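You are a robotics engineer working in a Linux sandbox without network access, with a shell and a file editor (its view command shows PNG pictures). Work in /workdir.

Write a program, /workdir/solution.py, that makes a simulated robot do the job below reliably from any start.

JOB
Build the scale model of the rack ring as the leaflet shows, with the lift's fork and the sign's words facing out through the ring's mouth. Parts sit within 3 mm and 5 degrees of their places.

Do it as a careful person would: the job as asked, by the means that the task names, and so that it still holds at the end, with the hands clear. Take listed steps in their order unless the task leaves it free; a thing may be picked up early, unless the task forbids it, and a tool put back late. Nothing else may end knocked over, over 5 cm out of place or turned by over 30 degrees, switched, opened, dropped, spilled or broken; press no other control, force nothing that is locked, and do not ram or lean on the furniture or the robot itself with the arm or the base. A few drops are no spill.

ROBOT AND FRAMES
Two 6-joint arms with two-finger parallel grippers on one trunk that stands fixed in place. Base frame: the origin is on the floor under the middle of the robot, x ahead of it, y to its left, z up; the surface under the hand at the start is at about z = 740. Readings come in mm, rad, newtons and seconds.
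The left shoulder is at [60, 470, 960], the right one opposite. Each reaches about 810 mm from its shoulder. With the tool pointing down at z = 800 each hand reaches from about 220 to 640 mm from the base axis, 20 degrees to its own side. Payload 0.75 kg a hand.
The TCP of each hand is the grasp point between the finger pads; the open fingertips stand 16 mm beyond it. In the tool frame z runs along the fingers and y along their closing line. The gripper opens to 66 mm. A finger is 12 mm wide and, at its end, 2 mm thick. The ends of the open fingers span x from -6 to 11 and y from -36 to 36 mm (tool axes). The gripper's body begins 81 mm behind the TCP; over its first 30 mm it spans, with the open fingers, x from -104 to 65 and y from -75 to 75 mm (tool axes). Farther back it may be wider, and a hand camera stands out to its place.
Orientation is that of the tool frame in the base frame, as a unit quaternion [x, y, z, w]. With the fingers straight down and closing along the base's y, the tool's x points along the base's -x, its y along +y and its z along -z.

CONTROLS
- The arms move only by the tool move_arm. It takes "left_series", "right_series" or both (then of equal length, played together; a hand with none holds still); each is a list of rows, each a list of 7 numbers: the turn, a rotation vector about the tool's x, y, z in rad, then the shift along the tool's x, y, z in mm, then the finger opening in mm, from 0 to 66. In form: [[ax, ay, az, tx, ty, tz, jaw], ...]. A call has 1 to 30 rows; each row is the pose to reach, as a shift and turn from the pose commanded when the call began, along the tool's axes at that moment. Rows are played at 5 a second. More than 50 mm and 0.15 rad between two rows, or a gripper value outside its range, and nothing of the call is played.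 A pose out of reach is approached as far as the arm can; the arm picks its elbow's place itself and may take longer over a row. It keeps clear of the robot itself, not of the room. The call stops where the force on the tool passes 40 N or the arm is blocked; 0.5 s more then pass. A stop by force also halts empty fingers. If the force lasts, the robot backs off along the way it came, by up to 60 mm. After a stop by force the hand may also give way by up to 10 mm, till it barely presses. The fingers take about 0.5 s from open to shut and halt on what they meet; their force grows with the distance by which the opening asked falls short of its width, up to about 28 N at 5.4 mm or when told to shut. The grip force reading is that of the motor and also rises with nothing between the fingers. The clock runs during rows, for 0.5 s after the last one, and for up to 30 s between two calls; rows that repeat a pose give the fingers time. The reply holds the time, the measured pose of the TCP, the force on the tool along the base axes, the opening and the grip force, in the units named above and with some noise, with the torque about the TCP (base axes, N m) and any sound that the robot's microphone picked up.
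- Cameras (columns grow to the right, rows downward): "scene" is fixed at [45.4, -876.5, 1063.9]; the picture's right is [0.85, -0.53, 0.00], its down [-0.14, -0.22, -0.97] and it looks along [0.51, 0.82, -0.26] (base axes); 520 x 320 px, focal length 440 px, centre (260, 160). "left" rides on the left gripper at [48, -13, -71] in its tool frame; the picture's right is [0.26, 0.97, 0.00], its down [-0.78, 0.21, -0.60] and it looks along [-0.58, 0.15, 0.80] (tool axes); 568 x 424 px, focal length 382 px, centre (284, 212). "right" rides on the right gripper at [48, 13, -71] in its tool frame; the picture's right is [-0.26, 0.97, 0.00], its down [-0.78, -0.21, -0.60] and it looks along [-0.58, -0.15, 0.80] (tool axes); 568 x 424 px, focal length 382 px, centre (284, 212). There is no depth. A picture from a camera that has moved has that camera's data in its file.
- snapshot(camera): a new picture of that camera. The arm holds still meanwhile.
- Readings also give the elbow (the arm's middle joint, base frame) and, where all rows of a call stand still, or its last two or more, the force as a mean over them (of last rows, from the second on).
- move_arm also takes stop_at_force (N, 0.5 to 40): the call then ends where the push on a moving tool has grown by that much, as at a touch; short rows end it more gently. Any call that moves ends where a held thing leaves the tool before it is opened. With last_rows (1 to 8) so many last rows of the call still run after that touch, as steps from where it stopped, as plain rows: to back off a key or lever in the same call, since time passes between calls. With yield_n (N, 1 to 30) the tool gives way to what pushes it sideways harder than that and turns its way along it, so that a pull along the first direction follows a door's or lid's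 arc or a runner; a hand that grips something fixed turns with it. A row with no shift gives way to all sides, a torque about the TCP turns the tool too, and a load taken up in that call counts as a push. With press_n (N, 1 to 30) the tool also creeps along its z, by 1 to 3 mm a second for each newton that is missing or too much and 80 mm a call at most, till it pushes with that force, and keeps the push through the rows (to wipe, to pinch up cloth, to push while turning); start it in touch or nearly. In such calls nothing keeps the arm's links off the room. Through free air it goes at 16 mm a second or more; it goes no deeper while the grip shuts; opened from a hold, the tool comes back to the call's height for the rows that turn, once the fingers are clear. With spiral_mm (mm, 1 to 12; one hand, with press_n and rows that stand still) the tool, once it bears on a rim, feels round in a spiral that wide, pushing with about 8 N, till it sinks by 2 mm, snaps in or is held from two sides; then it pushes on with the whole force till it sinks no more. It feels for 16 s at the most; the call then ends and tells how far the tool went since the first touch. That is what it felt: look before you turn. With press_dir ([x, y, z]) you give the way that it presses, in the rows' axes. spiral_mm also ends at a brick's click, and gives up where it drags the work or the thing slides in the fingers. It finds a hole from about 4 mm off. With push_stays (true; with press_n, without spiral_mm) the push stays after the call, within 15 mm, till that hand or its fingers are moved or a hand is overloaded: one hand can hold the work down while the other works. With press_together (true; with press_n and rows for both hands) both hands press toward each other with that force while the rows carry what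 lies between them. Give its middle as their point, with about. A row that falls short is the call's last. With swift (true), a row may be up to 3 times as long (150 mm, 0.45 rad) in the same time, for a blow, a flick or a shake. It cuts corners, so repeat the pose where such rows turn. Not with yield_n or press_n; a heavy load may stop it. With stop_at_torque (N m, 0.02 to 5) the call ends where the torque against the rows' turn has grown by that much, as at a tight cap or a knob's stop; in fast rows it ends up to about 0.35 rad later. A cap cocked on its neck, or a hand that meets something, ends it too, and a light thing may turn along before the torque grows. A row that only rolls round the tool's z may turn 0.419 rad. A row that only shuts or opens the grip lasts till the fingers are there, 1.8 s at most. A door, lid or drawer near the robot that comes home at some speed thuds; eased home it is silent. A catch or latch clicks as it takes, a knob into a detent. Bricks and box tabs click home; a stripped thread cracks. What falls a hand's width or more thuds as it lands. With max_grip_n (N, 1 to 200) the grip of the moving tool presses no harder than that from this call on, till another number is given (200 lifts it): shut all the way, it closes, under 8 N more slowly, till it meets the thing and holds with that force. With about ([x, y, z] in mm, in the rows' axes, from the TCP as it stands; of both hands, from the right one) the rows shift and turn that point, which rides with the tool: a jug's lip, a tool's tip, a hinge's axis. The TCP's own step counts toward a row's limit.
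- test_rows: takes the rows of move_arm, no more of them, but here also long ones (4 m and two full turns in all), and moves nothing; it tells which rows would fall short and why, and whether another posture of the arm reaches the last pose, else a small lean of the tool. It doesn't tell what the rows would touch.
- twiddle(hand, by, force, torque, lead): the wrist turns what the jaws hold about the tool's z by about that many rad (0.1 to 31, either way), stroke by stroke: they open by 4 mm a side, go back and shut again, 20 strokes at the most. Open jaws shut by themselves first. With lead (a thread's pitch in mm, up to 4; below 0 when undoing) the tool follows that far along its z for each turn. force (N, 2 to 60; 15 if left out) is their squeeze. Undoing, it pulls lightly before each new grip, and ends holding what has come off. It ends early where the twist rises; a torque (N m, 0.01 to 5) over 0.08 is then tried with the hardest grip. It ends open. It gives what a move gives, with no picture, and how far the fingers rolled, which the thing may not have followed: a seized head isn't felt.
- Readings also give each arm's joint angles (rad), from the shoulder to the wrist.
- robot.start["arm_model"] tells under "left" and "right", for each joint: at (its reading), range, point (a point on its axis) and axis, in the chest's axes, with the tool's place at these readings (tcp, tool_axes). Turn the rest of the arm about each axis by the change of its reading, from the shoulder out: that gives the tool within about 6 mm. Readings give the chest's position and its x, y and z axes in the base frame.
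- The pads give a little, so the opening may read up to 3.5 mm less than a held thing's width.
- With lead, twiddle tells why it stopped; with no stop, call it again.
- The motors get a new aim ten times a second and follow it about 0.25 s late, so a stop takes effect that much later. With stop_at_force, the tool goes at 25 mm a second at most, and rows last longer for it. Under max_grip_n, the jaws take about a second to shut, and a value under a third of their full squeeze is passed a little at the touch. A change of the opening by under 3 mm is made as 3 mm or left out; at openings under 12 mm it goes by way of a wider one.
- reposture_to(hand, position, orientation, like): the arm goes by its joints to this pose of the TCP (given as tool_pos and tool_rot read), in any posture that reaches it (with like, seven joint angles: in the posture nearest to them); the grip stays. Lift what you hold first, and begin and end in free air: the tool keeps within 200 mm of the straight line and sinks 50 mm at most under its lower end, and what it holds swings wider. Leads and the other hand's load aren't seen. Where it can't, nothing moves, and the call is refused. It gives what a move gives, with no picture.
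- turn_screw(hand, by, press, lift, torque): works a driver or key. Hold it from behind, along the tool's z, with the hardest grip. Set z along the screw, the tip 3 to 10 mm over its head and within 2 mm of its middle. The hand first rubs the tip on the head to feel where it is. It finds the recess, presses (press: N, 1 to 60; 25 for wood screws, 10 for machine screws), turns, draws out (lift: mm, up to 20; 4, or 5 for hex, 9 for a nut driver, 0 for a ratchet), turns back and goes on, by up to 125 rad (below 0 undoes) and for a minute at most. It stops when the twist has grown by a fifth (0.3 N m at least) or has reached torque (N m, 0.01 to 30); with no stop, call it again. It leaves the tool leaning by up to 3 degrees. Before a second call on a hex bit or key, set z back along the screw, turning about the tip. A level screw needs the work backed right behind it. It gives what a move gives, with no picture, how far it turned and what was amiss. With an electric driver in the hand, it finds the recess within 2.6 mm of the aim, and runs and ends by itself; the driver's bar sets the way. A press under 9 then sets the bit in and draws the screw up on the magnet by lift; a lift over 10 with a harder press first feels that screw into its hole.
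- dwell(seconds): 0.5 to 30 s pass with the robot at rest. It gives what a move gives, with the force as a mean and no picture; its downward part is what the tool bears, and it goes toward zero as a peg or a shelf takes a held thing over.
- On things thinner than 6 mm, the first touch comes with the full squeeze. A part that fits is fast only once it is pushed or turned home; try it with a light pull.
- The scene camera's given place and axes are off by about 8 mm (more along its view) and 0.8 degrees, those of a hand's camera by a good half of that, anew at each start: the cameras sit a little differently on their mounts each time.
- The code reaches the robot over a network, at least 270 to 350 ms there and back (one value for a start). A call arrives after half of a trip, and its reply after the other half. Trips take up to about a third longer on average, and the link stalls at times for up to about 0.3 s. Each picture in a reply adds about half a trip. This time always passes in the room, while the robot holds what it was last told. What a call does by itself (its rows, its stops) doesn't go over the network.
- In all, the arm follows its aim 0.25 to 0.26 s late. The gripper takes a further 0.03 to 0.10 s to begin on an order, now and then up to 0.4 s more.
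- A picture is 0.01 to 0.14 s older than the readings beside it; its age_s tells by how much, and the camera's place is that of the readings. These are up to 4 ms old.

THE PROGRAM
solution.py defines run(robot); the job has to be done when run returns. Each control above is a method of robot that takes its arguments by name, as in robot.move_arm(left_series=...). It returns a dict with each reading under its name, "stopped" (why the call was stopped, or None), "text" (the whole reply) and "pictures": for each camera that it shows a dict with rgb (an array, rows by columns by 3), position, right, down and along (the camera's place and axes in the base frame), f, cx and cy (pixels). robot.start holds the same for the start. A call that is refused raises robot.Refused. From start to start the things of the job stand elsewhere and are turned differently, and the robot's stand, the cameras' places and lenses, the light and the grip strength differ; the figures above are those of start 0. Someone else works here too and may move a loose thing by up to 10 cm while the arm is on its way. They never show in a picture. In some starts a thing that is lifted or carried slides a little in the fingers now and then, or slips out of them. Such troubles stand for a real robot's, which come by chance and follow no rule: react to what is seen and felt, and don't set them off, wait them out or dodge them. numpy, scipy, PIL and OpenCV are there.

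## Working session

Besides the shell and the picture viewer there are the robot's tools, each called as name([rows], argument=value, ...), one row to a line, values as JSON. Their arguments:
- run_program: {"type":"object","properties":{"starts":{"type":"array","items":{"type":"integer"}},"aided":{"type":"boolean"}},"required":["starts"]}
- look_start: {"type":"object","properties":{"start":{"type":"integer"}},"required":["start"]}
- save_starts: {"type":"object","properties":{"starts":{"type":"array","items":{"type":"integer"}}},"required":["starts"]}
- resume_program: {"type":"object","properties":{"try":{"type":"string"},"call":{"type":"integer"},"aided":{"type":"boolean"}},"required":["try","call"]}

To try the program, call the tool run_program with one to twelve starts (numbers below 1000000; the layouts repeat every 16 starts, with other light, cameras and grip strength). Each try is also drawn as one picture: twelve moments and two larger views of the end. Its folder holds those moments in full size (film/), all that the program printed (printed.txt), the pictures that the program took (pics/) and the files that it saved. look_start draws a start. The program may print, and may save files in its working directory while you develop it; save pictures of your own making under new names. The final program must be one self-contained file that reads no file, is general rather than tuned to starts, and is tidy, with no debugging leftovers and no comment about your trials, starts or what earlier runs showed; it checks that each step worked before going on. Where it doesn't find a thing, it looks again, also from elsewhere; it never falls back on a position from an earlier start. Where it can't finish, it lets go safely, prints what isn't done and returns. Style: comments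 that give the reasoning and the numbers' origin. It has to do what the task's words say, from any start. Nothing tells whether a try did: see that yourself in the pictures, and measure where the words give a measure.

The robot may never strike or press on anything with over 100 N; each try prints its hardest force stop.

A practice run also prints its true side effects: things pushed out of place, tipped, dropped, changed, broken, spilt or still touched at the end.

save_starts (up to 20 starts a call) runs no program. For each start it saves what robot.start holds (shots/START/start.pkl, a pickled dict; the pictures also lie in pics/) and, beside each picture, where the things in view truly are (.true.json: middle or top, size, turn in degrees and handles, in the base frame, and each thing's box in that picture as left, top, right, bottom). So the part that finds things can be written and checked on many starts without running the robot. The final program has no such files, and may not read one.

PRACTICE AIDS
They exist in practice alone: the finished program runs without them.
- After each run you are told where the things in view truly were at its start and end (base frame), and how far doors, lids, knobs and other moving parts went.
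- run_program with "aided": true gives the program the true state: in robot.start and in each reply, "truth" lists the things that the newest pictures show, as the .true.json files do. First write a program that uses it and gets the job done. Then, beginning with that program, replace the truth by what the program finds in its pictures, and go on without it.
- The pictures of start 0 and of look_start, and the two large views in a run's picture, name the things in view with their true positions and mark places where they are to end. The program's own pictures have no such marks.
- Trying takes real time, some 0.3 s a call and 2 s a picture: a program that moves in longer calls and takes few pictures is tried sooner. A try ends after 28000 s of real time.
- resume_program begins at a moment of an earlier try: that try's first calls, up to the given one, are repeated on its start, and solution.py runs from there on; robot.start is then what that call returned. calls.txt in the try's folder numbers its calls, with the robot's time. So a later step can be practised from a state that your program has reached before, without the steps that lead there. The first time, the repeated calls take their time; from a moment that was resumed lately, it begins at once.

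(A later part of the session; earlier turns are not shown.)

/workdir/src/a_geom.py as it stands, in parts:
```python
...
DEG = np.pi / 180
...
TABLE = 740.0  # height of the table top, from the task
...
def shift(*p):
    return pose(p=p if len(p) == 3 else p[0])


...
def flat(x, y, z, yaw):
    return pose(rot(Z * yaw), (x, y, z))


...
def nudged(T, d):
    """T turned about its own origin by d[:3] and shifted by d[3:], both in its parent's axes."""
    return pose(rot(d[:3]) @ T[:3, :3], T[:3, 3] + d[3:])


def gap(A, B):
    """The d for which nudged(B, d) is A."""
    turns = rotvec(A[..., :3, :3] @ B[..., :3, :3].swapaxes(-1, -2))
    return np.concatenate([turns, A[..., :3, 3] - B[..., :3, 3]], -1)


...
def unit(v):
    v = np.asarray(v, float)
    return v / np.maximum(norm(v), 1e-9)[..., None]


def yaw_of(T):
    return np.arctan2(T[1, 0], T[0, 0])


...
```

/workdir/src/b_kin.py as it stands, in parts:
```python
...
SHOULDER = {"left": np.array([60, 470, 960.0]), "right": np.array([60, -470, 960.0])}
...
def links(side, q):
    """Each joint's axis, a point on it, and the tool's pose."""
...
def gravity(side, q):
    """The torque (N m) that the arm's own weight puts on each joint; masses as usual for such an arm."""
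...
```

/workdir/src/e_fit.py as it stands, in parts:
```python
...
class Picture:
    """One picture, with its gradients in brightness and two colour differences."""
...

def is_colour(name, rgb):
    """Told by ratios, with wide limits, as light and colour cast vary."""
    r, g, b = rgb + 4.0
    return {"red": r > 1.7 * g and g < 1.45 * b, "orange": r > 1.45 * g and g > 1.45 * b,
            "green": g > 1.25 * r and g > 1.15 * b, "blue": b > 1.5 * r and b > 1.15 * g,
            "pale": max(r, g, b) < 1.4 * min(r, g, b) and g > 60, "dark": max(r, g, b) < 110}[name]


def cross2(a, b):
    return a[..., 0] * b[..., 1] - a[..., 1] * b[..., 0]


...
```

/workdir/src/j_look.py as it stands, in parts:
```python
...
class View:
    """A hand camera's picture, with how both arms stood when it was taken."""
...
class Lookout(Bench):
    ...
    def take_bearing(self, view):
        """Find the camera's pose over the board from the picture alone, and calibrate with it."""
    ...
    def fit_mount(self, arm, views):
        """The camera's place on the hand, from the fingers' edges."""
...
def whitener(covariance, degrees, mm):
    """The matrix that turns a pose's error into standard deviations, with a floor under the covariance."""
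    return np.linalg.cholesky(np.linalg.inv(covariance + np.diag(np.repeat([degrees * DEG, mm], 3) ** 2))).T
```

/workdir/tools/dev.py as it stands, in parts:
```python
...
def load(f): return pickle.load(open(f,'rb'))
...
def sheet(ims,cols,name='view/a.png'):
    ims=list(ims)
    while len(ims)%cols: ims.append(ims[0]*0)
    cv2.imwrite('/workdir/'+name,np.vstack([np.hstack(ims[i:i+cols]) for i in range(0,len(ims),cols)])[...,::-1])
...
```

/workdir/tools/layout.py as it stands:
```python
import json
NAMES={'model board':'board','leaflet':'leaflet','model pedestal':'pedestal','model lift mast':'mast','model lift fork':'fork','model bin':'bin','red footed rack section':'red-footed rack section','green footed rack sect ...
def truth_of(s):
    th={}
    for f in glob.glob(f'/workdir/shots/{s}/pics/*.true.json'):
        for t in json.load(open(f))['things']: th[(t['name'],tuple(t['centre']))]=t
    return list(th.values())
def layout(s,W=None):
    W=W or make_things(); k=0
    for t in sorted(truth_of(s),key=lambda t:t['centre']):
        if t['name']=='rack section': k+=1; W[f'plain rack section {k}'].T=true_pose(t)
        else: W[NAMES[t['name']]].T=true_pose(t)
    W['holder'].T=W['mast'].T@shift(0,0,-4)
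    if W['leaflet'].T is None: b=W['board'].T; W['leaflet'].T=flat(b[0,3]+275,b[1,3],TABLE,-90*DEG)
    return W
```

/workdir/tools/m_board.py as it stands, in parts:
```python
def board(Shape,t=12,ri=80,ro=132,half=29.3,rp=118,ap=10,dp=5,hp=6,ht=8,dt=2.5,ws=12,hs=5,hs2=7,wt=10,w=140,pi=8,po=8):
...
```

run_program(starts=[0,2,3,5], aided=true)

```text
start 0: the program ran to its end; ended at 140 s after 49 calls; force stops 0; side effects: none; picture: runs/013_start0/film.png
truly, at the start (base frame, mm): model board middle [454.0, -16.0, 750.0], turned -177.0 degrees; red footed rack section middle [361.0, 467.0, 800.0], turned -127.0 degrees; rack section middle [359.0, 260.0, 794.0], turned -23.0 degrees; rack section middle [545.0, 402.0, 794.0], turned -11.0 degrees; rack section middle [508.0, 233.0, 794.0], turned -138.0 degrees; green footed rack section middle [610.0, -384.0, 800.0], turned 82.0 degrees; model pedestal middle [506.0, -443.0, 753.0], turned 34.0 degrees; model lift mast middle [507.0, -230.0, 788.0], turned -90.0 degrees; model lift fork middle [655.0, -236.0, 749.0], turned -9.0 degrees; model bin middle [373.0, -389.0, 748.0], turned 45.0 degrees; model tie beam middle [353.0, -275.0, 744.0], turned -161.0 degrees; model sign middle [569.0, -230.0, 760.0], turned -90.0 degrees; leaflet middle [732.0, 82.0, 873.0], turned -89.0 degrees
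truly, at the end (base frame, mm): model board middle [454.0, -16.0, 750.0], turned -177.0 degrees; red footed rack section middle [361.0, 467.0, 800.0], turned -127.0 degrees; rack section middle [359.0, 260.0, 794.0], turned -23.0 degrees; rack section middle [545.0, 402.0, 794.0], turned -11.0 degrees; rack section middle [508.0, 233.0, 794.0], turned -138.0 degrees; green footed rack section middle [610.0, -384.0, 800.0], turned 82.0 degrees; model pedestal middle [506.0, -443.0, 753.0], turned 34.0 degrees; model lift mast middle [507.0, -230.0, 788.0], turned -90.0 degrees; model lift fork middle [655.0, -236.0, 749.0], turned -9.0 degrees; model bin middle [373.0, -389.0, 748.0], turned 45.0 degrees; model tie beam middle [353.0, -275.0, 744.0], turned -161.0 degrees; model sign middle [569.0, -230.0, 760.0], turned -90.0 degrees
]
look left [ 0.96  0.16  2.06 -1.72  0.34 -0.94] t 31 [-2.13  0.73 -0.91]
look left [ 1.45  0.63  1.34 -1.33  1.29 -1.64] t 35 [-1.8   0.92 -1.44]
look left [0.62 0.08 2.29 2.15 0.67 0.23] t 43 [-1.11  1.41 -0.75]
look left [0.82 0.23 1.68 0.44 0.38 2.22] t 48 [-1.33  1.52 -0.41]
look left [0.32 0.53 1.59 1.35 1.22 0.85] t 51 [-1.04  1.29  0.1 ]
look right [0.93 0.09 1.84 0.15 1.07 0.27] t 68 [-0.23 -0.14 -0.06]
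look right [ 1.02  0.83  0.58 -0.56  1.86 -1.22] t 74 [-0.28 -0.84 -0.42]
look right [ 1.45  0.3   1.99 -1.7   0.67 -2.07] t 79 [ 0.34 -0.5   0.13]
look right [ 0.91  0.59  1.26 -0.43  0.81 -2.36] t 85 [ 0.38 -0.43  0.02]
look right [0.47 0.17 2.14 1.91 0.34 1.62] t 95 [ 0.04 -0.62  0.  ]
look right [0.83 0.66 0.87 0.1  1.05 2.73] t 99 [ 0.52 -0.41  0.01]
left [-1.12 -0.53  0.33  3.87  0.61  1.83] [-0.16  0.12  0.06 -0.34 -0.6  -0.13]
right [-0.56 -0.21  0.06  1.45  1.58 -1.29] [ 0.07 -0.06 -0.05  0.14  0.98  0.14]
left [-0.43 -0.13 -0.09 -0.66  3.11 -1.44] [0.08 0.09 0.03 0.62 0.64 0.43]
left [-0.04  0.15 -0.24  0.97  0.6  -0.21] [0.05 0.05 0.02 0.3  0.24 0.19]
left [-0.21  0.11  0.07  0.17  1.25  0.62] [0.05 0.06 0.02 0.27 0.31 0.3 ]
left [-0.2  -0.02 -0.05 -0.01  0.84 -0.41] [0.05 0.05 0.03 0.32 0.25 0.34]
left [-0.2  -0.06  0.01  0.24  1.   -0.66] [0.06 0.07 0.02 0.49 0.42 0.19]
left [-0.18  0.09 -0.09  0.43  1.05 -1.86] [0.05 0.05 0.03 0.34 0.22 0.29]
right [ 0.38  0.06  0.1   0.43 -2.07 -0.92] [0.04 0.04 0.03 0.18 0.25 0.27]
right [ 0.31  0.19 -0.01  1.34 -2.62 -0.02] [0.07 0.07 0.02 0.44 0.41 0.16]
right [ 0.34  0.12  0.07  0.01 -0.18  1.59] [0.04 0.03 0.03 0.13 0.25 0.22]
right [ 0.26  0.13  0.04  0.88 -1.   -0.39] [0.04 0.04 0.02 0.22 0.22 0.07]
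right [ 0.06  0.05  0.1   0.18 -0.41 -0.46] [0.04 0.04 0.02 0.24 0.14 0.19]
right [ 0.1   0.05  0.02  0.46 -1.11 -0.09] [0.07 0.07 0.02 0.47 0.46 0.11]
board [450.11 -17.83 740.  ] -177.14214998084967
look right [ 0.88  0.54  1.14 -0.03  1.34  2.74] t 112 [ 0.08 -0.25 -0.1 ]
look right [ 0.79  0.7   0.92 -0.34  1.12  2.44] t 114 [ 0.18 -0.23 -0.22]
look right [0.28 0.21 1.71 0.02 0.76 1.73] t 117 [ 0.09 -0.05 -0.25]
look right [-0.19  0.12  1.79  0.42  1.2   2.12] t 120 [ 0.17 -0.52 -0.1 ]
look left [0.66 0.03 1.82 0.28 1.56 0.22] t 122 [-0.18 -0.11  0.58]
look left [ 0.47  0.2   1.64 -0.01  1.27 -0.11] t 125 [-0.26 -0.49  0.12]
look left [ 0.11  0.4   1.28 -0.04  1.67  0.04] t 127 [-0.04  0.06 -0.06]
look left [-0.02  0.35  1.58  0.28  1.88  0.47] t 130 [-0.49  0.41  0.54]
time 133.6329288482666

start 2: the program crashed; ended at 120 s after 44 calls; force stops 0; side effects: none; picture: runs/013_start2/film.png
truly, at the start (base frame, mm): model board middle [517.0, 50.0, 750.0], turned -96.0 degrees; red footed rack section middle [535.0, 527.0, 800.0], turned -122.0 degrees; rack section middle [371.0, 437.0, 794.0], turned 74.0 degrees; rack section middle [486.0, 306.0, 794.0], turned -61.0 degrees; rack section middle [664.0, 321.0, 794.0], turned -175.0 degrees; green footed rack section middle [646.0, -343.0, 800.0], turned 5.0 degrees; model pedestal middle [404.0, -461.0, 753.0], turned -64.0 degrees; model lift mast middle [557.0, -180.0, 788.0], turned -90.0 degrees; model lift fork middle [750.0, -246.0, 749.0], turned 121.0 degrees; model bin middle [500.0, -147.0, 748.0], turned 2.0 degrees; model tie beam middle [385.0, -315.0, 744.0], turned 89.0 degrees; model sign middle [619.0, -180.0, 760.0], turned -90.0 degrees
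truly, at the end (base frame, mm): model board middle [517.0, 50.0, 750.0], turned -96.0 degrees; red footed rack section middle [535.0, 527.0, 800.0], turned -122.0 degrees; rack section middle [371.0, 437.0, 794.0], turned 74.0 degrees; rack section middle [486.0, 306.0, 794.0], turned -61.0 degrees; rack section middle [664.0, 321.0, 794.0], turned -175.0 degrees; green footed rack section middle [646.0, -343.0, 800.0], turned 5.0 degrees; model lift mast middle [557.0, -180.0, 788.0], turned -90.0 degrees; model lift fork middle [750.0, -246.0, 749.0], turned 121.0 degrees; model bin middle [500.0, -147.0, 748.0], turned 2.0 degrees; model tie beam middle [385.0, -315.0, 744.0], turned 89.0 degrees; model sign middle [619.0, -180.0, 760.0], turned -90.0 degrees
look left [0.87 0.41 1.03 0.39 1.58 0.98] t 16 [-0.53  0.43  0.27]
look left [ 1.15  0.2   2.09 -1.89  0.63 -1.49] t 34 [-1.59  2.88 -1.04]
look left [ 0.74  0.2   2.15  2.55  0.35 -0.29] t 42 [-1.28  2.35 -0.41]
look left [0.68 0.26 1.71 0.21 0.36 2.74] t 47 [-1.74  2.37 -0.46]
look left [ 1.27  0.98  0.7  -1.14  1.66 -1.72] t 56 [-2.38  1.43 -1.69]
look left [ 0.48  0.41  1.5   0.09  0.73 -2.32] t 63 [-2.65  0.72 -0.55]
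look right [0.9  0.43 1.32 0.15 1.22 0.26] t 75 [-0.45  0.07  0.24]
look right [0.87 0.53 1.2  0.08 1.3  0.03] t 79 [-0.44 -0.17  0.12]
look right [0.91 0.63 1.   0.01 1.47 0.06] t 81 [-0.43 -0.08  0.09]
look right [0.87 0.68 0.86 0.16 1.57 0.26] t 85 [-0.59  0.06  0.09]
look right [ 1.05  0.79  0.77 -0.13  1.58  0.36] t 88 [-1.02  0.22 -0.39]
look right [ 1.12  0.65  1.04 -0.2   1.41  0.47] t 91 [-0.34 -0.19  0.01]
look right [ 0.99  0.58  1.19 -0.02  1.21  0.39] t 94 [-0.36 -0.17  0.15]
look right [1.04 0.52 1.24 0.01 1.16 0.68] t 98 [-0.31  0.22  0.25]
look right [ 1.13  0.34  1.86 -2.06  0.45 -1.42] t 106 [ 0.21 -0.71  0.31]
look right [ 1.13  0.26  2.05 -2.53  0.47 -1.22] t 110 [ 0.35 -0.8   0.46]
look right [ 1.17  0.44  1.68 -1.66  0.48 -1.9 ] t 113 [ 0.45 -1.07  0.74]
look right [ 1.22  0.38  1.81 -1.89  0.53 -1.75] t 116 [ 0.56 -0.56  0.26]
time 116.98125433921814
Traceback (most recent call last):
  File "solution.py", line 1469, in run
    b.calibrate()
    ~~~~~~~~~~~^^
  File "solution.py", line 1436, in calibrate
    raise Trouble(f"the {arm.side} arm couldn't be calibrated")
<run_path>.Trouble: the right arm couldn't be calibrated

start 3: the program ran to its end; ended at 131 s after 49 calls; force stops 0; side effects: none; picture: runs/013_start3/film.png
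truly, at the start (base frame, mm): model board middle [434.0, 97.0, 750.0], turned -92.0 degrees; red footed rack section middle [427.0, 435.0, 800.0], turned 72.0 degrees; rack section middle [289.0, 332.0, 794.0], turned -95.0 degrees; rack section middle [300.0, 523.0, 794.0], turned 90.0 degrees; rack section middle [565.0, 383.0, 794.0], turned -26.0 degrees; green footed rack section middle [572.0, -316.0, 800.0], turned -76.0 degrees; model pedestal middle [296.0, -383.0, 753.0], turned -138.0 degrees; model lift mast middle [457.0, -130.0, 788.0], turned -90.0 degrees; model lift fork middle [401.0, -241.0, 749.0], turned 30.0 degrees; model bin middle [584.0, -183.0, 748.0], turned -95.0 degrees; model tie beam middle [298.0, -249.0, 744.0], turned 67.0 degrees; model sign middle [519.0, -130.0, 760.0], turned -90.0 degrees
truly, at the end (base frame, mm): model board middle [434.0, 97.0, 750.0], turned -92.0 degrees; red footed rack section middle [427.0, 435.0, 800.0], turned 72.0 degrees; rack section middle [289.0, 332.0, 794.0], turned -95.0 degrees; rack section middle [300.0, 523.0, 794.0], turned 90.0 degrees; rack section middle [565.0, 383.0, 794.0], turned -26.0 degrees; green footed rack section middle [572.0, -316.0, 800.0], turned -76.0 degrees; model pedestal middle [296.0, -383.0, 753.0], turned -138.0 degrees; model lift mast middle [457.0, -130.0, 788.0], turned -90.0 degrees; model lift fork middle [401.0, -241.0, 749.0], turned 30.0 degrees; model bin middle [584.0, -183.0, 748.0], turned -95.0 degrees; model tie beam middle [298.0, -249.0, 744.0], turned 67.0 degrees; model sign middle [519.0, -130.0, 760.0], turned -90.0 degrees
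0.91  0.61 -0.51  1.82 -1.63] t 33 [-0.7   1.96 -0.45]
look left [ 0.82 -0.3   2.56 -1.6   0.37 -0.62] t 37 [-0.38  1.28  0.1 ]
look left [ 1.54  0.23  2.05 -1.05  1.43 -0.27] t 41 [-0.84  1.44 -0.7 ]
look left [ 0.48 -0.03  2.46  1.7   0.71 -0.07] t 49 [-0.39  1.33  1.02]
look left [0.62 0.74 0.92 0.53 1.56 1.19] t 53 [0.1  0.36 0.39]
look right [0.89 0.38 1.52 0.68 0.92 0.64] t 68 [-0.87  0.76  0.19]
look right [ 1.52  0.92  0.85 -1.17  1.64 -1.11] t 75 [-0.72  0.22 -0.55]
look right [ 1.17  0.32  1.85 -1.91  0.31 -1.36] t 79 [-0.36 -0.38 -0.32]
look right [ 1.15  0.59  1.22 -0.62  0.63 -2.58] t 84 [-0.7   0.06 -0.24]
look right [ 0.79  0.87  0.67  0.39  1.7  -0.07] t 92 [-0.75  0.66 -0.27]
look right [ 1.08  0.55  1.16 -0.21  1.4  -0.32] t 98 [-0.8   0.24 -0.16]
left [-0.81 -0.21  0.06  1.91  0.95  2.83] [ 0.   -0.02  0.03  0.08 -0.11  0.09]
right [-0.25  0.31 -0.02 -0.1   0.82 -5.9 ] [ 0.21  0.15 -0.09 -0.2   0.6   0.11]
left [-0.17 -0.05 -0.11 -0.32  0.06  0.11] [0.08 0.06 0.03 0.34 0.58 0.28]
left [-0.1   0.21 -0.    1.42  0.99 -0.18] [0.05 0.05 0.02 0.29 0.28 0.08]
left [-0.11 -0.04  0.01 -0.24  0.76 -0.68] [0.04 0.04 0.02 0.26 0.17 0.25]
left [-0.04  0.01 -0.06  0.12  0.04  0.67] [0.04 0.04 0.03 0.18 0.29 0.26]
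left [-0.13  0.09  0.01 -0.3   0.29 -1.17] [0.04 0.04 0.03 0.21 0.23 0.2 ]
left [-0.02  0.07 -0.03  0.79  0.26 -0.42] [0.05 0.05 0.02 0.29 0.3  0.07]
right [ 0.04 -0.16 -0.17 -0.38  0.63 -0.09] [0.04 0.05 0.02 0.25 0.26 0.26]
right [ 0.19 -0.23  0.12 -0.67 -1.81 -1.09] [0.05 0.04 0.03 0.2  0.37 0.25]
right [ 0.22 -0.    0.    0.52 -1.32 -0.71] [0.05 0.05 0.02 0.29 0.31 0.23]
right [-0.03  0.04 -0.01 -0.69  0.22 -0.47] [0.06 0.06 0.02 0.34 0.4  0.12]
right [-0.14  0.04  0.05  0.04  0.71  1.32] [0.04 0.04 0.02 0.24 0.19 0.21]
right [ 0.03 -0.14  0.03  0.12 -0.79 -0.4 ] [0.04 0.04 0.02 0.25 0.19 0.24]
board [432.29  97.27 740.  ] -91.3669577652916
look right [ 1.01  0.17  1.62 -0.33  1.76 -0.56] t 109 [-0.53  0.4   0.04]
look right [ 0.61  0.56  1.13 -0.24  1.63 -0.11] t 112 [-0.29  0.2  -0.3 ]
look right [ 0.3   0.38  1.5  -0.52  1.47 -0.38] t 115 [-0.51  0.29 -0.01]
look right [ 0.22  0.08  1.83 -0.26  1.77 -0.67] t 117 [-0.22  0.37  0.04]
look left [0.62 0.04 1.81 0.3  1.56 0.17] t 119 [-0.51  0.58 -0.06]
look left [ 0.46  0.21  1.61  0.02  1.28 -0.13] t 121 [-0.34  0.51  0.35]
look left [ 0.29  0.44  1.26 -0.17  1.66  0.23] t 124 [-0.16 -0.12 -0.1 ]
look left [0.29 0.12 1.68 0.13 1.86 0.52] t 127 [-0.11  0.12  0.04]
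time 129.82751035690308

start 5: the program ran to its end; ended at 141 s after 50 calls; force stops 0; side effects: none; picture: runs/013_start5/film.png
truly, at the start (base frame, mm): model board middle [380.0, -64.0, 750.0], turned -9.0 degrees; red footed rack section middle [434.0, 270.0, 800.0], turned 145.0 degrees; rack section middle [279.0, 293.0, 794.0], turned 147.0 degrees; rack section middle [392.0, 161.0, 794.0], turned -174.0 degrees; rack section middle [642.0, 150.0, 794.0], turned 94.0 degrees; green footed rack section middle [541.0, -521.0, 800.0], turned 126.0 degrees; model pedestal middle [327.0, -290.0, 753.0], turned -150.0 degrees; model lift mast middle [457.0, -280.0, 788.0], turned -90.0 degrees; model lift fork middle [284.0, -369.0, 749.0], turned -136.0 degrees; model bin middle [251.0, -296.0, 748.0], turned -179.0 degrees; model tie beam middle [330.0, -567.0, 744.0], turned 11.0 degrees; model sign middle [519.0, -280.0, 760.0], turned -90.0 degrees; leaflet middle [723.0, -164.0, 873.0], turned -93.0 degrees
truly, at the end (base frame, mm): model board middle [380.0, -64.0, 750.0], turned -9.0 degrees; red footed rack section middle [434.0, 270.0, 800.0], turned 145.0 degrees; rack section middle [279.0, 293.0, 794.0], turned 147.0 degrees; rack section middle [392.0, 161.0, 794.0], turned -174.0 degrees; rack section middle [642.0, 150.0, 794.0], turned 94.0 degrees; green footed rack section middle [541.0, -521.0, 800.0], turned 126.0 degrees; model pedestal middle [327.0, -290.0, 753.0], turned -150.0 degrees; model lift mast middle [457.0, -280.0, 788.0], turned -90.0 degrees; model lift fork middle [284.0, -369.0, 749.0], turned -136.0 degrees; model bin middle [251.0, -296.0, 748.0], turned -179.0 degrees; model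 tie beam middle [330.0, -567.0, 744.0], turned 11.0 degrees; model sign middle [519.0, -280.0, 760.0], turned -90.0 degrees
left [ 1.16  0.16  2.05 -1.51  0.5  -0.93] t 28 [ 0.7  -0.21  0.23]
look left [0.57 0.21 2.14 1.72 0.96 0.29] t 36 [-0.12 -0.   -0.76]
look left [1.06 0.25 1.6  0.2  0.48 2.39] t 41 [ 0.54 -0.53 -0.08]
look left [0.61 0.62 1.1  0.82 1.02 2.28] t 44 [ 0.8  -0.98 -0.39]
look left [0.96 0.93 0.6  0.15 1.17 2.83] t 48 [ 1.19 -0.51 -0.11]
look right [0.82 0.25 1.45 0.37 1.55 0.41] t 65 [ 0.02 -0.15 -0.02]
look right [ 0.92 -0.05  2.44 -2.73  0.37 -0.21] t 73 [-0.58  0.12 -0.22]
look right [ 1.5   0.96  0.67 -1.17  1.83 -2.04] t 78 [-0.69  0.35 -0.21]
look right [ 1.59  0.34  1.83 -1.37  1.01 -2.21] t 82 [-0.42 -0.07 -0.37]
look right [ 0.41 -0.07  2.44  1.87  0.44  1.58] t 95 [-0.6  -0.01 -0.19]
look right [ 1.02  0.82  0.75 -0.11  1.39  2.52] t 101 [-0.35 -0.34 -0.27]
left [-0.82 -0.28  0.52  0.14 -0.14 -0.24] [-0.22  0.04  0.04  0.02 -0.3  -0.04]
right [-1.13 -0.28 -0.34  5.09 -1.68 -3.55] [ 0.05  0.05 -0.08 -0.34  1.02  0.17]
left [-0.17 -0.27 -0.06 -1.75  1.19 -1.  ] [0.07 0.05 0.03 0.31 0.45 0.24]
left [-0.08 -0.01 -0.07  0.36  0.76 -0.27] [0.05 0.04 0.02 0.26 0.22 0.19]
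left [-0.07  0.1  -0.06  1.08  0.92  0.23] [0.05 0.04 0.02 0.27 0.21 0.27]
left [-0.14 -0.07  0.   -0.58  0.57 -0.04] [0.07 0.06 0.02 0.41 0.45 0.17]
left [-0.02  0.22 -0.02  1.35  0.05 -0.43] [0.06 0.05 0.02 0.32 0.34 0.26]
left [ 0.02 -0.    0.04 -0.36  0.08 -0.83] [0.04 0.05 0.02 0.24 0.23 0.09]
right [ 0.6   0.02  0.06  0.61 -3.74 -1.82] [0.07 0.06 0.02 0.37 0.45 0.27]
right [ 0.11  0.08  0.13  0.67 -0.5  -0.25] [0.05 0.05 0.02 0.28 0.24 0.16]
right [ 0.02  0.23 -0.15  0.95 -0.89  1.07] [0.05 0.05 0.03 0.3  0.29 0.24]
right [ 0.13  0.04  0.09  0.01 -0.28  1.21] [0.04 0.04 0.02 0.16 0.26 0.21]
right [ 0.08  0.17  0.11  1.15 -0.43 -0.98] [0.04 0.04 0.03 0.28 0.15 0.22]
right [ 0.27  0.05 -0.04 -0.18 -1.34  0.05] [0.03 0.04 0.02 0.22 0.16 0.1 ]
board [385.32 -58.51 740.  ] -8.279931945348322
look right [ 1.02  0.56  1.03 -0.06  1.56  2.35] t 112 [-0.78 -0.35  0.  ]
look right [ 0.64  0.32  1.45 -0.12  0.8   2.23] t 114 [-0.3  -0.33 -0.13]
look right [ 0.33 -0.01  1.99 -0.38  0.46  2.48] t 116 [-0.66  0.09 -0.06]
look right [ 0.64 -0.05  1.96 -0.28  1.13  2.58] t 118 [-0.63 -0.47 -0.2 ]
look left [0.64 0.03 1.83 0.33 1.57 0.24] t 121 [ 0.01  0.64 -0.47]
look left [ 0.46  0.2   1.62  0.03  1.28 -0.07] t 123 [ 0.26  0.82 -0.11]
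look left [0.09 0.4  1.27 0.01 1.68 0.06] t 126 [-0.58  0.   -0.6 ]
look left [-0.04  0.34  1.59  0.32  1.89  0.48] t 129 [-0.2  -0.63 -0.72]
time 132.59768509864807
```

```bash
cd /workdir && cat > tools/surv.py <<'E'
exec(open('/workdir/tools/dev.py').read()); exec(open('/workdir/tools/layout.py').read())
class R: pass
U=np.r_[[1/DEG]*3,1,1,1]
def bench_of(f,cal=True):
    d=load(f); r=R(); r.start=d['start']; b=Lookout(r); b.bearings=[]; b.mounts={}
    A={a.side:a for a in b.arms}; views=[]
    if cal:
        for a in b.arms: a.offset,a.mount=d['cal'][a.side]
        b.board.T=d['board']
    for s in d['shots']:
        for a in b.arms: a.read,a.width=s['reads'][a.side],s['widths'][a.side]
        views.append(View(b.arms,A[s['side']],Picture(s['shot'])))
    return b,views
E
cat > /tmp/t3.py <<'E'
exec(open('/workdir/tools/surv.py').read())
b,vs=bench_of('runs/013_start2/survey.pkl')
sheet([cv2.resize(v.picture.rgb,None,fx=0.7,fy=0.7,interpolation=cv2.INTER_AREA) for v in vs[2:]],4)
E
python /tmp/t3.py; python - <<'E'
import pickle,numpy as np
for s in (0,2,3,5):
    d=pickle.load(open(f'/workdir/shots/{s}/start.pkl','rb'))
    print(s,d['chest position'],d['chest axes'],[ (j['point'] if isinstance(j,dict) else j) for j in (d['arm_model']['left']['joints'] if 'joints' in d['arm_model']['left'] else [])][:3], d['pictures']['left']['f'],d['pictures']['right']['f'])
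E
```

```text
0 [0.1, -0.1, 959.9] [[1.0, -0.0002, 0.0], [0.0002, 1.0, 0.0], [0.0, 0.0, 1.0]] [] 381.9 381.9
2 [-0.2, -0.0, 960.0] [[1.0, -0.0002, 0.0], [0.0002, 1.0, 0.0], [0.0, 0.0, 1.0]] [] 381.9 381.9
3 [-0.1, -0.2, 960.0] [[1.0, -0.0002, 0.0], [0.0002, 1.0, 0.0], [0.0, 0.0, 1.0]] [] 381.9 381.9
5 [0.0, -0.1, 960.0] [[1.0, 0.0, 0.0], [0.0, 1.0, 0.0], [0.0, 0.0, 1.0]] [] 381.9 381.9
```

View /workdir/view/a.png

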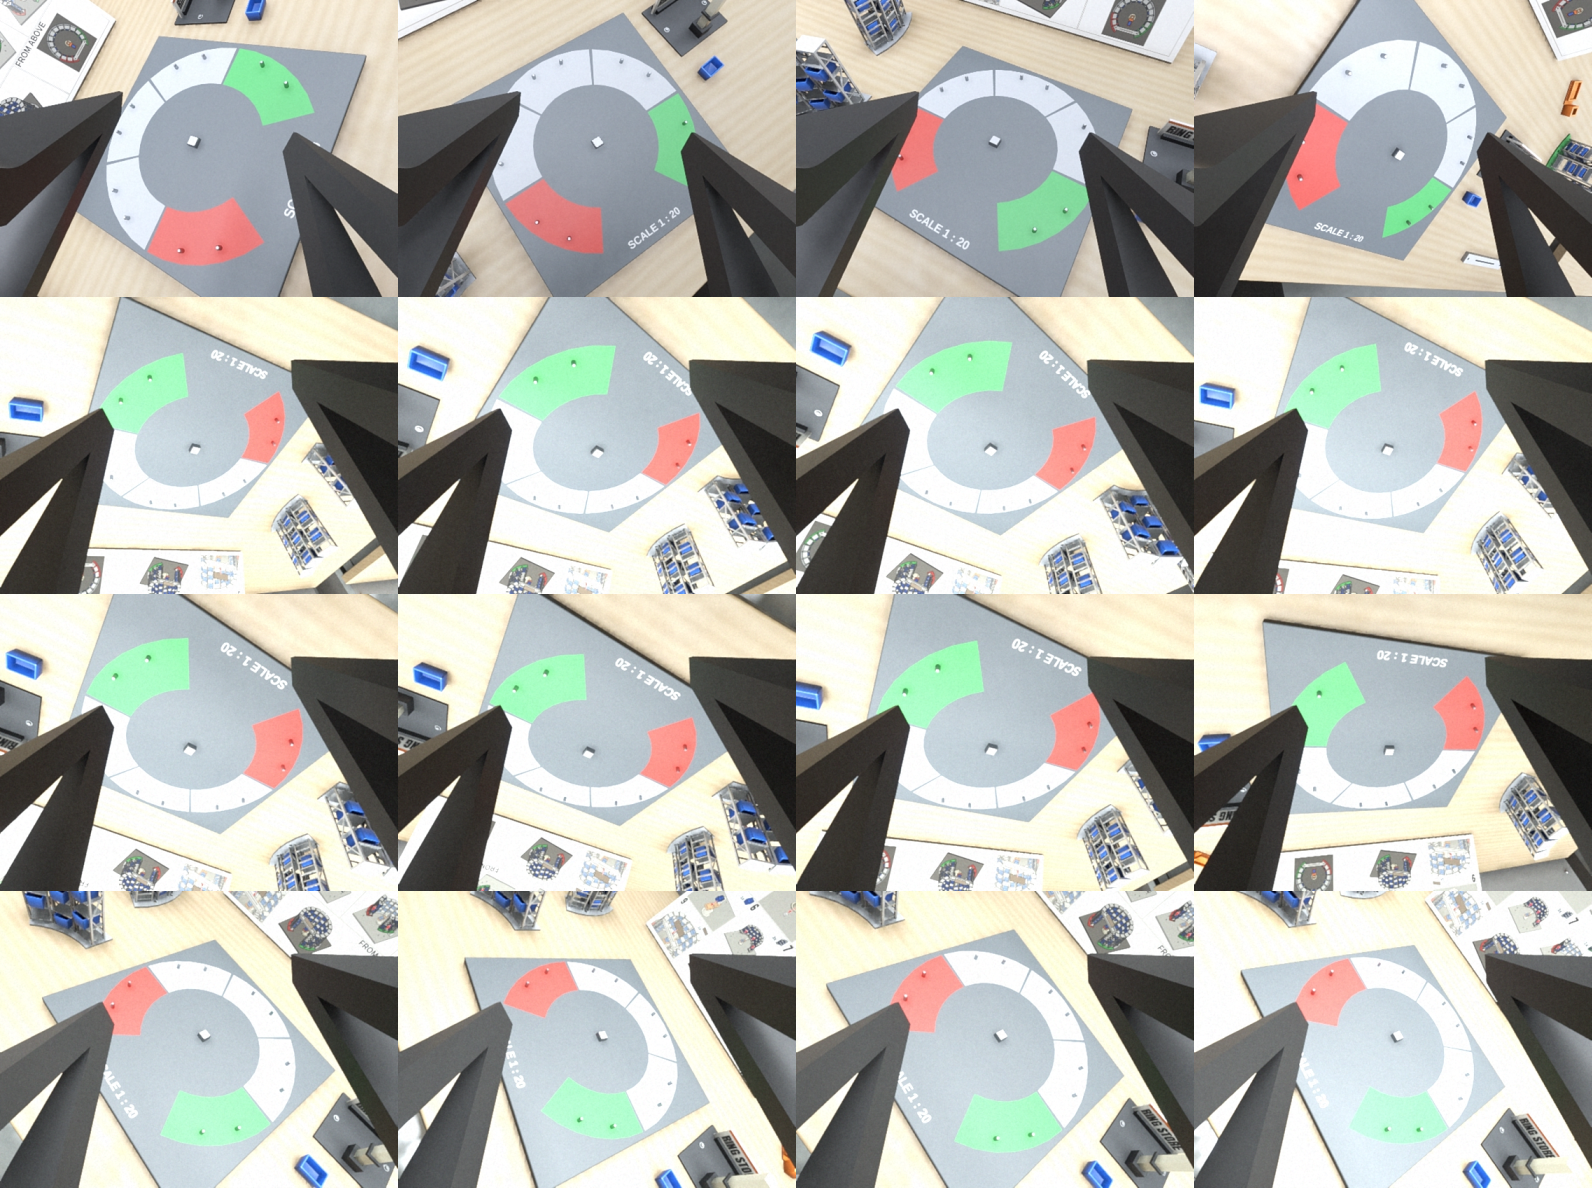

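```bash
cd /workdir && python - <<'E'
p='/workdir/src/e_fit.py'; s=open(p).read()
a=s.index('def is_colour'); b=s.index('def cross2')
s=s[:a]+'''def is_colour(name, rgb):
    """Told mostly by hue, with wide limits, as exposure and colour cast vary a lot."""
    hue, saturation, value = cv2.cvtColor(np.float32([[rgb]]), cv2.COLOR_RGB2HSV)[0, 0]
    return {"red": (hue < 16 or hue > 335) and saturation > 0.22, "orange": 10 < hue < 48 and saturation > 0.45,
            "green": 85 < hue < 170 and saturation > 0.15, "blue": 195 < hue < 250 and saturation > 0.3,
            "pale": saturation < 0.25 and value > 50, "dark": saturation < 0.3 and value < 190}[name]


'''+s[b:]
open(p,'w').write(s)
E
cat > /tmp/t4.py <<'E'
exec(open('/workdir/tools/surv.py').read())
out={}
for s in (0,2,3,5):
    b,vs=bench_of(f'runs/013_start{s}/survey.pkl')
    for a in b.arms: b.fit_mount(a,[v for v in vs if v.arm is a][:6])
    m=dict(b.mounts)
    b.fit_arms=lambda:None
    for v in vs: 
        ok=b.take_bearing(v); print(int(ok),end='')
    print()
    out[s]=dict(mounts={a.side:m[a] for a in b.arms},board=b.board.T,true=layout(s)['board'].T,bear=[(v.arm.side,v.reads[v.arm],C,cov,v.picture.given) for v,C,cov in b.bearings])
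pickle.dump(out,open('data/bear.pkl','wb'))
E
python /tmp/t4.py
cat > /tmp/t5.py <<'E'
exec(open('/workdir/tools/surv.py').read())
D=load('data/bear.pkl')
def solve(d,base_t,base_r,flex,bz,verbose=False,src='read',length=0):
    pri=np.r_[20,20,0.1,bz+1e-4,np.tile(np.r_[[3*DEG]*6,[1*DEG]*3,[5]*3,[base_r*DEG+1e-7]*3,[base_t+1e-4]*3,[flex+1e-7]*6,[length+1e-4]*3],2)]
    W=[whitener(c[3],0.03,0.2) for c in d['bear']]
    G=[gravity(c[0],c[1]) for c in d['bear']]
    def res(x,raw=False):
        B=flat(d['true'][0,3]+x[0],d['true'][1,3]+x[1],TABLE+x[3],yaw_of(d['true'])+x[2]); out=[]
        for (side,q,C,cov,given),w,g in zip(d['bear'],W,G):
            p=x[4:].reshape(2,-1)[int(side=='right')]
            ax,pts,T=links(side,q+p[:6]+p[18:24]*g)
            T=shift(p[24]*unit(pts[2]-pts[1])+p[25]*unit(pts[3]-pts[2])+p[26]*T[:3,2])@T
            T=nudged(shift(SHOULDER[side]),p[12:18])@shift(-SHOULDER[side])@T
            r=gap(B@C,T@nudged(d['mounts'][side][0],p[6:12])); out.append(r if raw else w@r)
        if raw: return np.array(out)
        return np.r_[np.ravel(out),x/pri,*(d['mounts'][s][1]@p[6:12] for s,p in zip(('left','right'),x[4:].reshape(2,-1)))]
    s=least_squares(res,np.zeros(len(pri)),x_scale=pri); r=res(s.x,True)
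    print(f'  t{base_t} r{base_r} flex{flex} bz{bz} len{length} cost',round(s.cost,1),'n',r.size,'rms',np.sqrt((r**2).mean(0))*U,'board',s.x[:4]*[1,1,1/DEG,1])
    if verbose:
        for p in s.x[4:].reshape(2,-1): print('      d',p[:6]/DEG,'M',p[6:12]*U,'base',p[12:18]*U,'flex',p[18:24]*1000,p[24:])
for k,d in D.items():
    print(k)
    solve(d,0,0,0,0); solve(d,0,0,0,5); solve(d,5,0,0,0,1); solve(d,0,1,0,0,1); solve(d,0,0,0.01,0,1); solve(d,0,0,0,0,1,length=3); solve(d,5,1,0.01,0,1)
E
python /tmp/t5.py
```

```text
11111111111100001000
111111111111111111
11111111111110001100
11111111111111000000
0
  t0 r0 flex0 bz0 len0 cost 255.8 n 78 rms [0.25 0.12 0.1  0.69 1.54 0.94] board [-3.77 -1.8  -0.13  0.  ]
  t0 r0 flex0 bz5 len0 cost 215.3 n 78 rms [0.16 0.15 0.09 0.81 1.17 0.85] board [-4.68 -1.72 -0.1   2.13]
  t5 r0 flex0 bz0 len0 cost 138.9 n 78 rms [0.1  0.13 0.06 0.77 0.71 0.72] board [-5.66 -1.84 -0.07  0.  ]
      d [-0.79 -0.61  0.27  3.85  0.61  2.  ] M [0.16 0.05 0.01 0.09 0.02 0.13] base [-0.    0.    0.    0.08  3.03 -1.66] flex [ 0.  0. -0.  0. -0.  0.] [ 0. -0.  0.]
      d [-0.24 -0.27 -0.04  1.43  1.6  -0.96] M [-0.08 -0.12 -0.17  0.35  0.65  0.38] base [ 0.    0.   -0.    0.27 -2.91 -1.01] flex [ 0.  0.  0. -0.  0.  0.] [-0. -0.  0.]
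  t0 r1 flex0 bz0 len0 cost 89.6 n 78 rms [0.11 0.09 0.06 0.63 0.71 0.59] board [-2.31 -2.15 -0.03  0.  ]
      d [-1.15 -0.45  0.16  3.73  0.62  1.61] M [-0.08  0.09  0.02 -0.09 -0.11  0.24] base [-0.22  0.31  0.13 -0.    0.   -0.  ] flex [ 0.  0.  0.  0. -0.  0.] [-0. -0.  0.]
      d [-0.73 -0.34 -0.04  1.24  1.6  -1.7 ] M [ 0.13 -0.01 -0.02  0.21  0.19  0.33] base [ 0.25  0.53 -0.08  0.   -0.   -0.  ] flex [ 0.  0.  0.  0. -0.  0.] [-0. -0.  0.]
  t0 r0 flex0.01 bz0 len0 cost 216.1 n 78 rms [0.22 0.1  0.09 0.66 1.42 0.9 ] board [-4.66 -2.01 -0.13  0.  ]
      d [-1.07 -0.73  0.09  3.89  0.51  1.76] M [-0.09  0.15  0.02 -0.25 -0.09 -0.01] base [-0.  0.  0.  0.  0. -0.] flex [-0.    0.12  2.26  3.   -4.12 15.85] [-0. -0.  0.]
      d [-0.52 -0.44 -0.96  1.43  1.46 -1.13] M [ 0.   -0.04 -0.17  0.3   0.71  0.31] base [ 0.  0. -0. -0. -0. -0.] flex [-0.   -0.    6.81  4.06 -3.77  9.24] [-0. -0.  0.]
  t0 r0 flex0 bz0 len3 cost 194.4 n 78 rms [0.14 0.14 0.08 0.93 0.95 0.74] board [-5.72 -2.12 -0.13  0.  ]
      d [-0.97 -0.54  0.24  3.87  0.57  1.85] M [-0.01  0.1   0.02  0.08 -0.1  -0.  ] base [-0.  0.  0.  0.  0. -0.] flex [ 0.  0. -0.  0. -0.  0.] [-2.03 -0.99 -0.63]
      d [-0.44 -0.27 -0.01  1.43  1.54 -1.09] M [-0.01 -0.12 -0.15  0.58  0.65  0.03] base [ 0.  0. -0. -0. -0. -0.] flex [0. 0. 0. 0. 0. 0.] [-1.85 -1.37  0.15]
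  t5 r1 flex0.01 bz0 len0 cost 35.2 n 78 rms [0.05 0.04 0.05 0.32 0.27 0.31] board [-3.79 -2.06 -0.02  0.  ]
      d [-0.93 -0.61  0.17  3.77  0.62  1.77] M [ 0.05 -0.    0.    0.16 -0.01  0.17] base [-0.17  0.23  0.1   0.06  1.81 -1.71] flex [ 0.    0.21 -0.04 -2.78 -3.62  9.31] [ 0. -0.  0.]
      d [-0.5  -0.42 -0.33  1.29  1.59 -1.48] M [ 0.04 -0.08 -0.05  0.32  0.27  0.24] base [ 0.11  0.49 -0.06  0.18 -1.68 -1.01] flex [-0.   -0.16  1.55 -3.2  -2.17 -3.17] [-0. -0.  0.]
2
  t0 r0 flex0 bz0 len0 cost 104.6 n 108 rms [0.11 0.07 0.05 0.31 0.55 0.51] board [3.31 0.22 0.18 0.  ]
  t0 r0 flex0 bz5 len0 cost 86.2 n 108 rms [0.09 0.06 0.04 0.29 0.38 0.49] board [ 2.55 -0.15  0.19  1.51]
  t5 r0 flex0 bz0 len0 cost 77.6 n 108 rms [0.09 0.05 0.04 0.23 0.36 0.48] board [ 2.19 -0.64  0.18  0.  ]
      d [ 0.67 -0.19  0.18 -1.01 -1.52  1.94] M [ 0.05  0.06  0.06  0.13 -0.21  0.13] base [-0.    0.   -0.   -0.06  0.76 -0.41] flex [ 0. -0.  0. -0.  0.  0.] [-0.  0.  0.]
      d [-0.79 -0.43  0.6   1.56 -0.64 -1.55] M [ 0.16 -0.12 -0.07  0.28  0.38  0.26] base [ 0.   -0.   -0.   -0.08 -0.72 -1.84] flex [ 0.  0.  0. -0. -0. -0.] [ 0. -0.  0.]
  t0 r1 flex0 bz0 len0 cost 89.1 n 108 rms [0.09 0.07 0.04 0.44 0.45 0.49] board [3.67 0.19 0.11 0.  ]
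      d [ 0.39 -0.1   0.18 -1.05 -1.52  1.64] M [-0.09  0.13  0.05 -0.04 -0.18  0.06] base [-0.19  0.1  -0.04 -0.    0.   -0.  ] flex [-0. -0. -0. -0.  0.  0.] [-0.  0.  0.]
      d [-0.8   0.31  0.34  1.63 -0.68 -1.59] M [ 0.18 -0.1  -0.04  0.2   0.28  0.44] base [ 0.33 -0.27 -0.09 -0.   -0.   -0.  ] flex [ 0. -0.  0. -0. -0.  0.] [-0. -0.  0.]
  t0 r0 flex0.01 bz0 len0 cost 90.3 n 108 rms [0.1  0.06 0.04 0.29 0.55 0.52] board [3.64 0.37 0.19 0.  ]
      d [ 0.45 -0.11  0.16 -0.98 -1.5   1.8 ] M [-0.08  0.11  0.09  0.   -0.3   0.05] base [-0.  0. -0.  0.  0. -0.] flex [ 0.   -0.11  0.02 -0.77  0.8  19.86] [-0. -0.  0.]
      d [-0.89  0.1  -0.7   1.63 -0.73 -1.67] M [ 0.2  -0.09 -0.05  0.14  0.29  0.37] base [-0. -0. -0. -0. -0. -0.] flex [-0.   -0.53  5.52 -5.61 -2.76  7.57] [-0. -0.  0.]
  t0 r0 flex0 bz0 len3 cost 76.3 n 108 rms [0.09 0.05 0.04 0.25 0.44 0.45] board [ 2.4  -1.08  0.16  0.  ]
      d [ 0.64 -0.22  0.19 -1.   -1.52  1.9 ] M [ 0.01  0.06  0.06  0.13 -0.22  0.  ] base [-0.  0. -0. -0.  0.  0.] flex [-0.  0.  0. -0.  0.  0.] [-0.58  0.21  0.19]
      d [-0.83 -0.33  0.54  1.55 -0.68 -1.58] M [ 0.14 -0.12 -0.05 -0.04  0.2   0.01] base [-0. -0. -0. -0. -0. -0.] flex [ 0.  0.  0. -0. -0. -0.] [-1.1  -0.82  0.86]
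  t5 r1 flex0.01 bz0 len0 cost 56.0 n 108 rms [0.07 0.05 0.03 0.25 0.36 0.47] board [ 2.62 -0.82  0.09  0.  ]
      d [ 0.57  0.06  0.18 -1.02 -1.5   1.76] M [-0.01  0.07  0.03  0.03 -0.11  0.08] base [-0.14  0.05 -0.06 -0.11  1.03 -0.17] flex [ 0.   -0.14 -0.85 -1.98  0.92 14.1 ] [-0.  0.  0.]
      d [-0.74  0.18 -0.62  1.72 -0.68 -1.53] M [ 0.19 -0.12 -0.05  0.22  0.3   0.15] base [ 0.3  -0.36 -0.08 -0.05 -0.98 -1.61] flex [ 0.   -0.15  5.69 -2.1   0.84 -1.85] [ 0. -0.  0.]
3
  t0 r0 flex0 bz0 len0 cost 215.7 n 90 rms [0.48 0.17 0.09 0.72 3.04 1.37] board [-2.03  0.    0.51  0.  ]
  t0 r0 flex0 bz5 len0 cost 209.2 n 90 rms [0.48 0.17 0.09 0.72 3.07 1.42] board [-2.26 -0.1   0.51  0.77]
  t5 r0 flex0 bz0 len0 cost 196.7 n 90 rms [0.49 0.17 0.09 0.8  3.12 1.4 ] board [-2.57 -0.09  0.48  0.  ]
      d [-0.64 -0.26  0.07  1.91  0.93  2.78] M [ 0.02  0.   -0.02  0.25  0.02  0.1 ] base [-0.    0.    0.    0.18  1.   -0.52] flex [-0. -0. -0. -0. -0. -0.] [0. 0. 0.]
      d [-0.14  0.28 -0.01 -0.19  0.83 -5.55] M [ 0.09  0.08 -0.17 -0.19  0.52  0.18] base [-0.   -0.   -0.   -0.02 -1.   -0.33] flex [ 0.  0. -0. -0. -0.  0.] [-0.  0.  0.]
  t0 r1 flex0 bz0 len0 cost 135.8 n 90 rms [0.46 0.12 0.08 0.51 2.95 1.17] board [-2.35 -0.3   0.34  0.  ]
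      d [-0.7  -0.22  0.09  1.79  0.93  2.57] M [-0.11  0.02  0.02  0.18 -0.18  0.18] base [-0.21  0.18  0.08 -0.    0.   -0.  ] flex [ 0.  0. -0. -0. -0. -0.] [-0.  0.  0.]
      d [-0.16  0.24  0.15  0.1   0.81 -5.51] M [ 0.07  0.1  -0.1  -0.    0.33  0.21] base [-0.17 -0.4  -0.02  0.   -0.   -0.  ] flex [ 0.  0.  0. -0. -0.  0.] [-0. -0.  0.]
  t0 r0 flex0.01 bz0 len0 cost 194.0 n 90 rms [0.48 0.16 0.09 0.67 3.07 1.29] board [-2.04  0.02  0.51  0.  ]
      d [-0.78 -0.26  0.27  1.92  0.94  2.69] M [-0.05 -0.03 -0.03  0.19 -0.    0.17] base [-0.  0.  0.  0.  0. -0.] flex [ -0.     0.08  -0.92  -2.47  -1.04 -12.57] [-0.  0.  0.]
      d [-0.21  0.11  0.03 -0.15  0.86 -5.66] M [ 0.19  0.05 -0.14 -0.19  0.45  0.1 ] base [-0. -0. -0. -0. -0. -0.] flex [ 0.    0.37  0.19 -4.05 -7.03 -3.01] [-0. -0.  0.]
  t0 r0 flex0 bz0 len3 cost 179.6 n 90 rms [0.49 0.16 0.09 0.83 2.81 1.51] board [-2.19 -2.94  0.34  0.  ]
      d [-0.53 -0.29  0.11  1.91  0.97  2.75] M [-0.01 -0.03 -0.02  0.02  0.04  0.01] base [-0.  0.  0.  0.  0.  0.] flex [ 0.  0. -0. -0. -0. -0.] [1.26 1.42 1.45]
      d [-0.33  0.22  0.05 -0.19  0.82 -5.6 ] M [ 0.1   0.1  -0.15 -0.16  0.45  0.  ] base [-0. -0. -0.  0. -0. -0.] flex [-0.  0. -0. -0. -0.  0.] [-2.24 -1.21 -0.7 ]
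  t5 r1 flex0.01 bz0 len0 cost 82.8 n 90 rms [0.44 0.1  0.07 0.63 2.95 1.11] board [-2.89  0.47  0.4   0.  ]
      d [-0.63 -0.37  0.51  1.79  1.02  2.68] M [-0.05 -0.04  0.01  0.21 -0.1   0.01] base [-0.09  0.28  0.07 -0.4   1.52 -0.84] flex [  0.     0.03  -2.82  -5.71  -0.87 -10.18] [ 0.  0. -0.]
      d [ 0.   -0.1  -0.13  0.16  0.87 -5.44] M [ 0.05  0.04 -0.09 -0.06  0.27  0.11] base [-0.75 -0.12  0.    0.58 -1.55  0.21] flex [  0.    -0.09  -0.13 -10.64  -4.85   2.19] [-0.  0.  0.]
5
  t0 r0 flex0 bz0 len0 cost 230.4 n 84 rms [0.29 0.48 0.09 3.02 1.76 1.12] board [5.74 5.71 0.71 0.  ]
  t0 r0 flex0 bz5 len0 cost 226.6 n 84 rms [0.28 0.49 0.09 3.07 1.7  1.09] board [5.57 5.71 0.71 0.62]
  t5 r0 flex0 bz0 len0 cost 176.9 n 84 rms [0.26 0.5  0.08 2.98 1.55 1.07] board [4.07 4.48 0.68 0.  ]
      d [-0.51 -0.12  0.31  0.13 -0.15 -0.03] M [-0.08  0.01  0.03  0.25 -0.19  0.07] base [ 0.   -0.    0.    0.78  1.92  0.02] flex [-0.  0.  0. -0. -0. -0.] [0. 0. 0.]
      d [-1.08 -0.32 -0.39  5.09 -1.69 -3.47] M [-0.02  0.02 -0.14 -0.28  0.49  0.39] base [ 0.    0.   -0.   -1.04 -2.19 -0.62] flex [-0. -0.  0. -0.  0. -0.] [-0.  0.  0.]
  t0 r1 flex0 bz0 len0 cost 125.6 n 84 rms [0.24 0.43 0.08 2.81 1.33 0.6 ] board [6.35 5.84 0.73 0.  ]
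      d [-0.83  0.09  0.45  0.13 -0.15 -0.3 ] M [-0.28  0.02  0.07  0.16 -0.37 -0.14] base [-0.26 -0.16  0.09  0.    0.   -0.  ] flex [ 0.  0.  0.  0. -0. -0.] [-0. -0. -0.]
      d [-1.16 -0.16 -0.5   4.93 -1.67 -3.8 ] M [-0.03  0.05 -0.09 -0.22  0.28  0.27] base [ 0.27  0.35 -0.13 -0.   -0.   -0.  ] flex [-0. -0. -0.  0. -0. -0.] [-0. -0.  0.]
  t0 r0 flex0.01 bz0 len0 cost 207.0 n 84 rms [0.29 0.48 0.1  3.04 1.68 0.93] board [5.72 6.36 0.76 0.  ]
      d [-0.91 -0.58  0.62  0.16 -0.18 -0.28] M [-0.27  0.03  0.06  0.04 -0.3  -0.15] base [-0. -0.  0.  0.  0. -0.] flex [ 0.    0.56  0.18 -1.47 -1.97  2.14] [-0. -0. -0.]
      d [-1.15  0.04 -1.05  5.12 -1.75 -3.57] M [ 0.07  0.02 -0.16 -0.41  0.56  0.38] base [ 0.  0. -0. -0. -0. -0.] flex [ 0.   -0.65  3.3  -2.47 -4.2  -4.2 ] [-0. -0.  0.]
  t0 r0 flex0 bz0 len3 cost 194.4 n 84 rms [0.26 0.51 0.08 3.12 1.63 1.03] board [4.43 6.63 0.84 0.  ]
      d [-0.81 -0.13  0.39  0.14 -0.17 -0.14] M [-0.15  0.06  0.04  0.33 -0.29  0.01] base [ 0. -0.  0.  0.  0. -0.] flex [-0.  0.  0. -0. -0.  0.] [-0.95 -1.39 -1.21]
      d [-1.   -0.32 -0.4   5.08 -1.72 -3.52] M [ 0.02  0.01 -0.16 -0.22  0.55  0.  ] base [ 0.  0. -0. -0. -0.  0.] flex [ 0. -0.  0. -0.  0. -0.] [-0.84 -0.29  0.56]
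  t5 r1 flex0.01 bz0 len0 cost 53.9 n 84 rms [0.21 0.46 0.06 2.71 1.11 0.53] board [4.48 5.54 0.89 0.  ]
      d [-0.57  0.15  0.34  0.23 -0.19  0.08] M [-0.08 -0.02  0.04  0.18 -0.21  0.  ] base [-0.22 -0.38  0.06  0.03  2.19 -0.33] flex [-0.    0.2   0.05  1.3  -1.26 -2.83] [ 0.  0. -0.]
      d [-0.93 -0.15 -0.35  4.95 -1.66 -3.77] M [-0.03 -0.01 -0.05  0.03  0.16  0.22] base [ 0.16  0.42 -0.1  -0.31 -2.54 -0.64] flex [ -0.    -0.22  -1.47  -4.75  -3.52 -11.81] [-0. -0.  0.]
```

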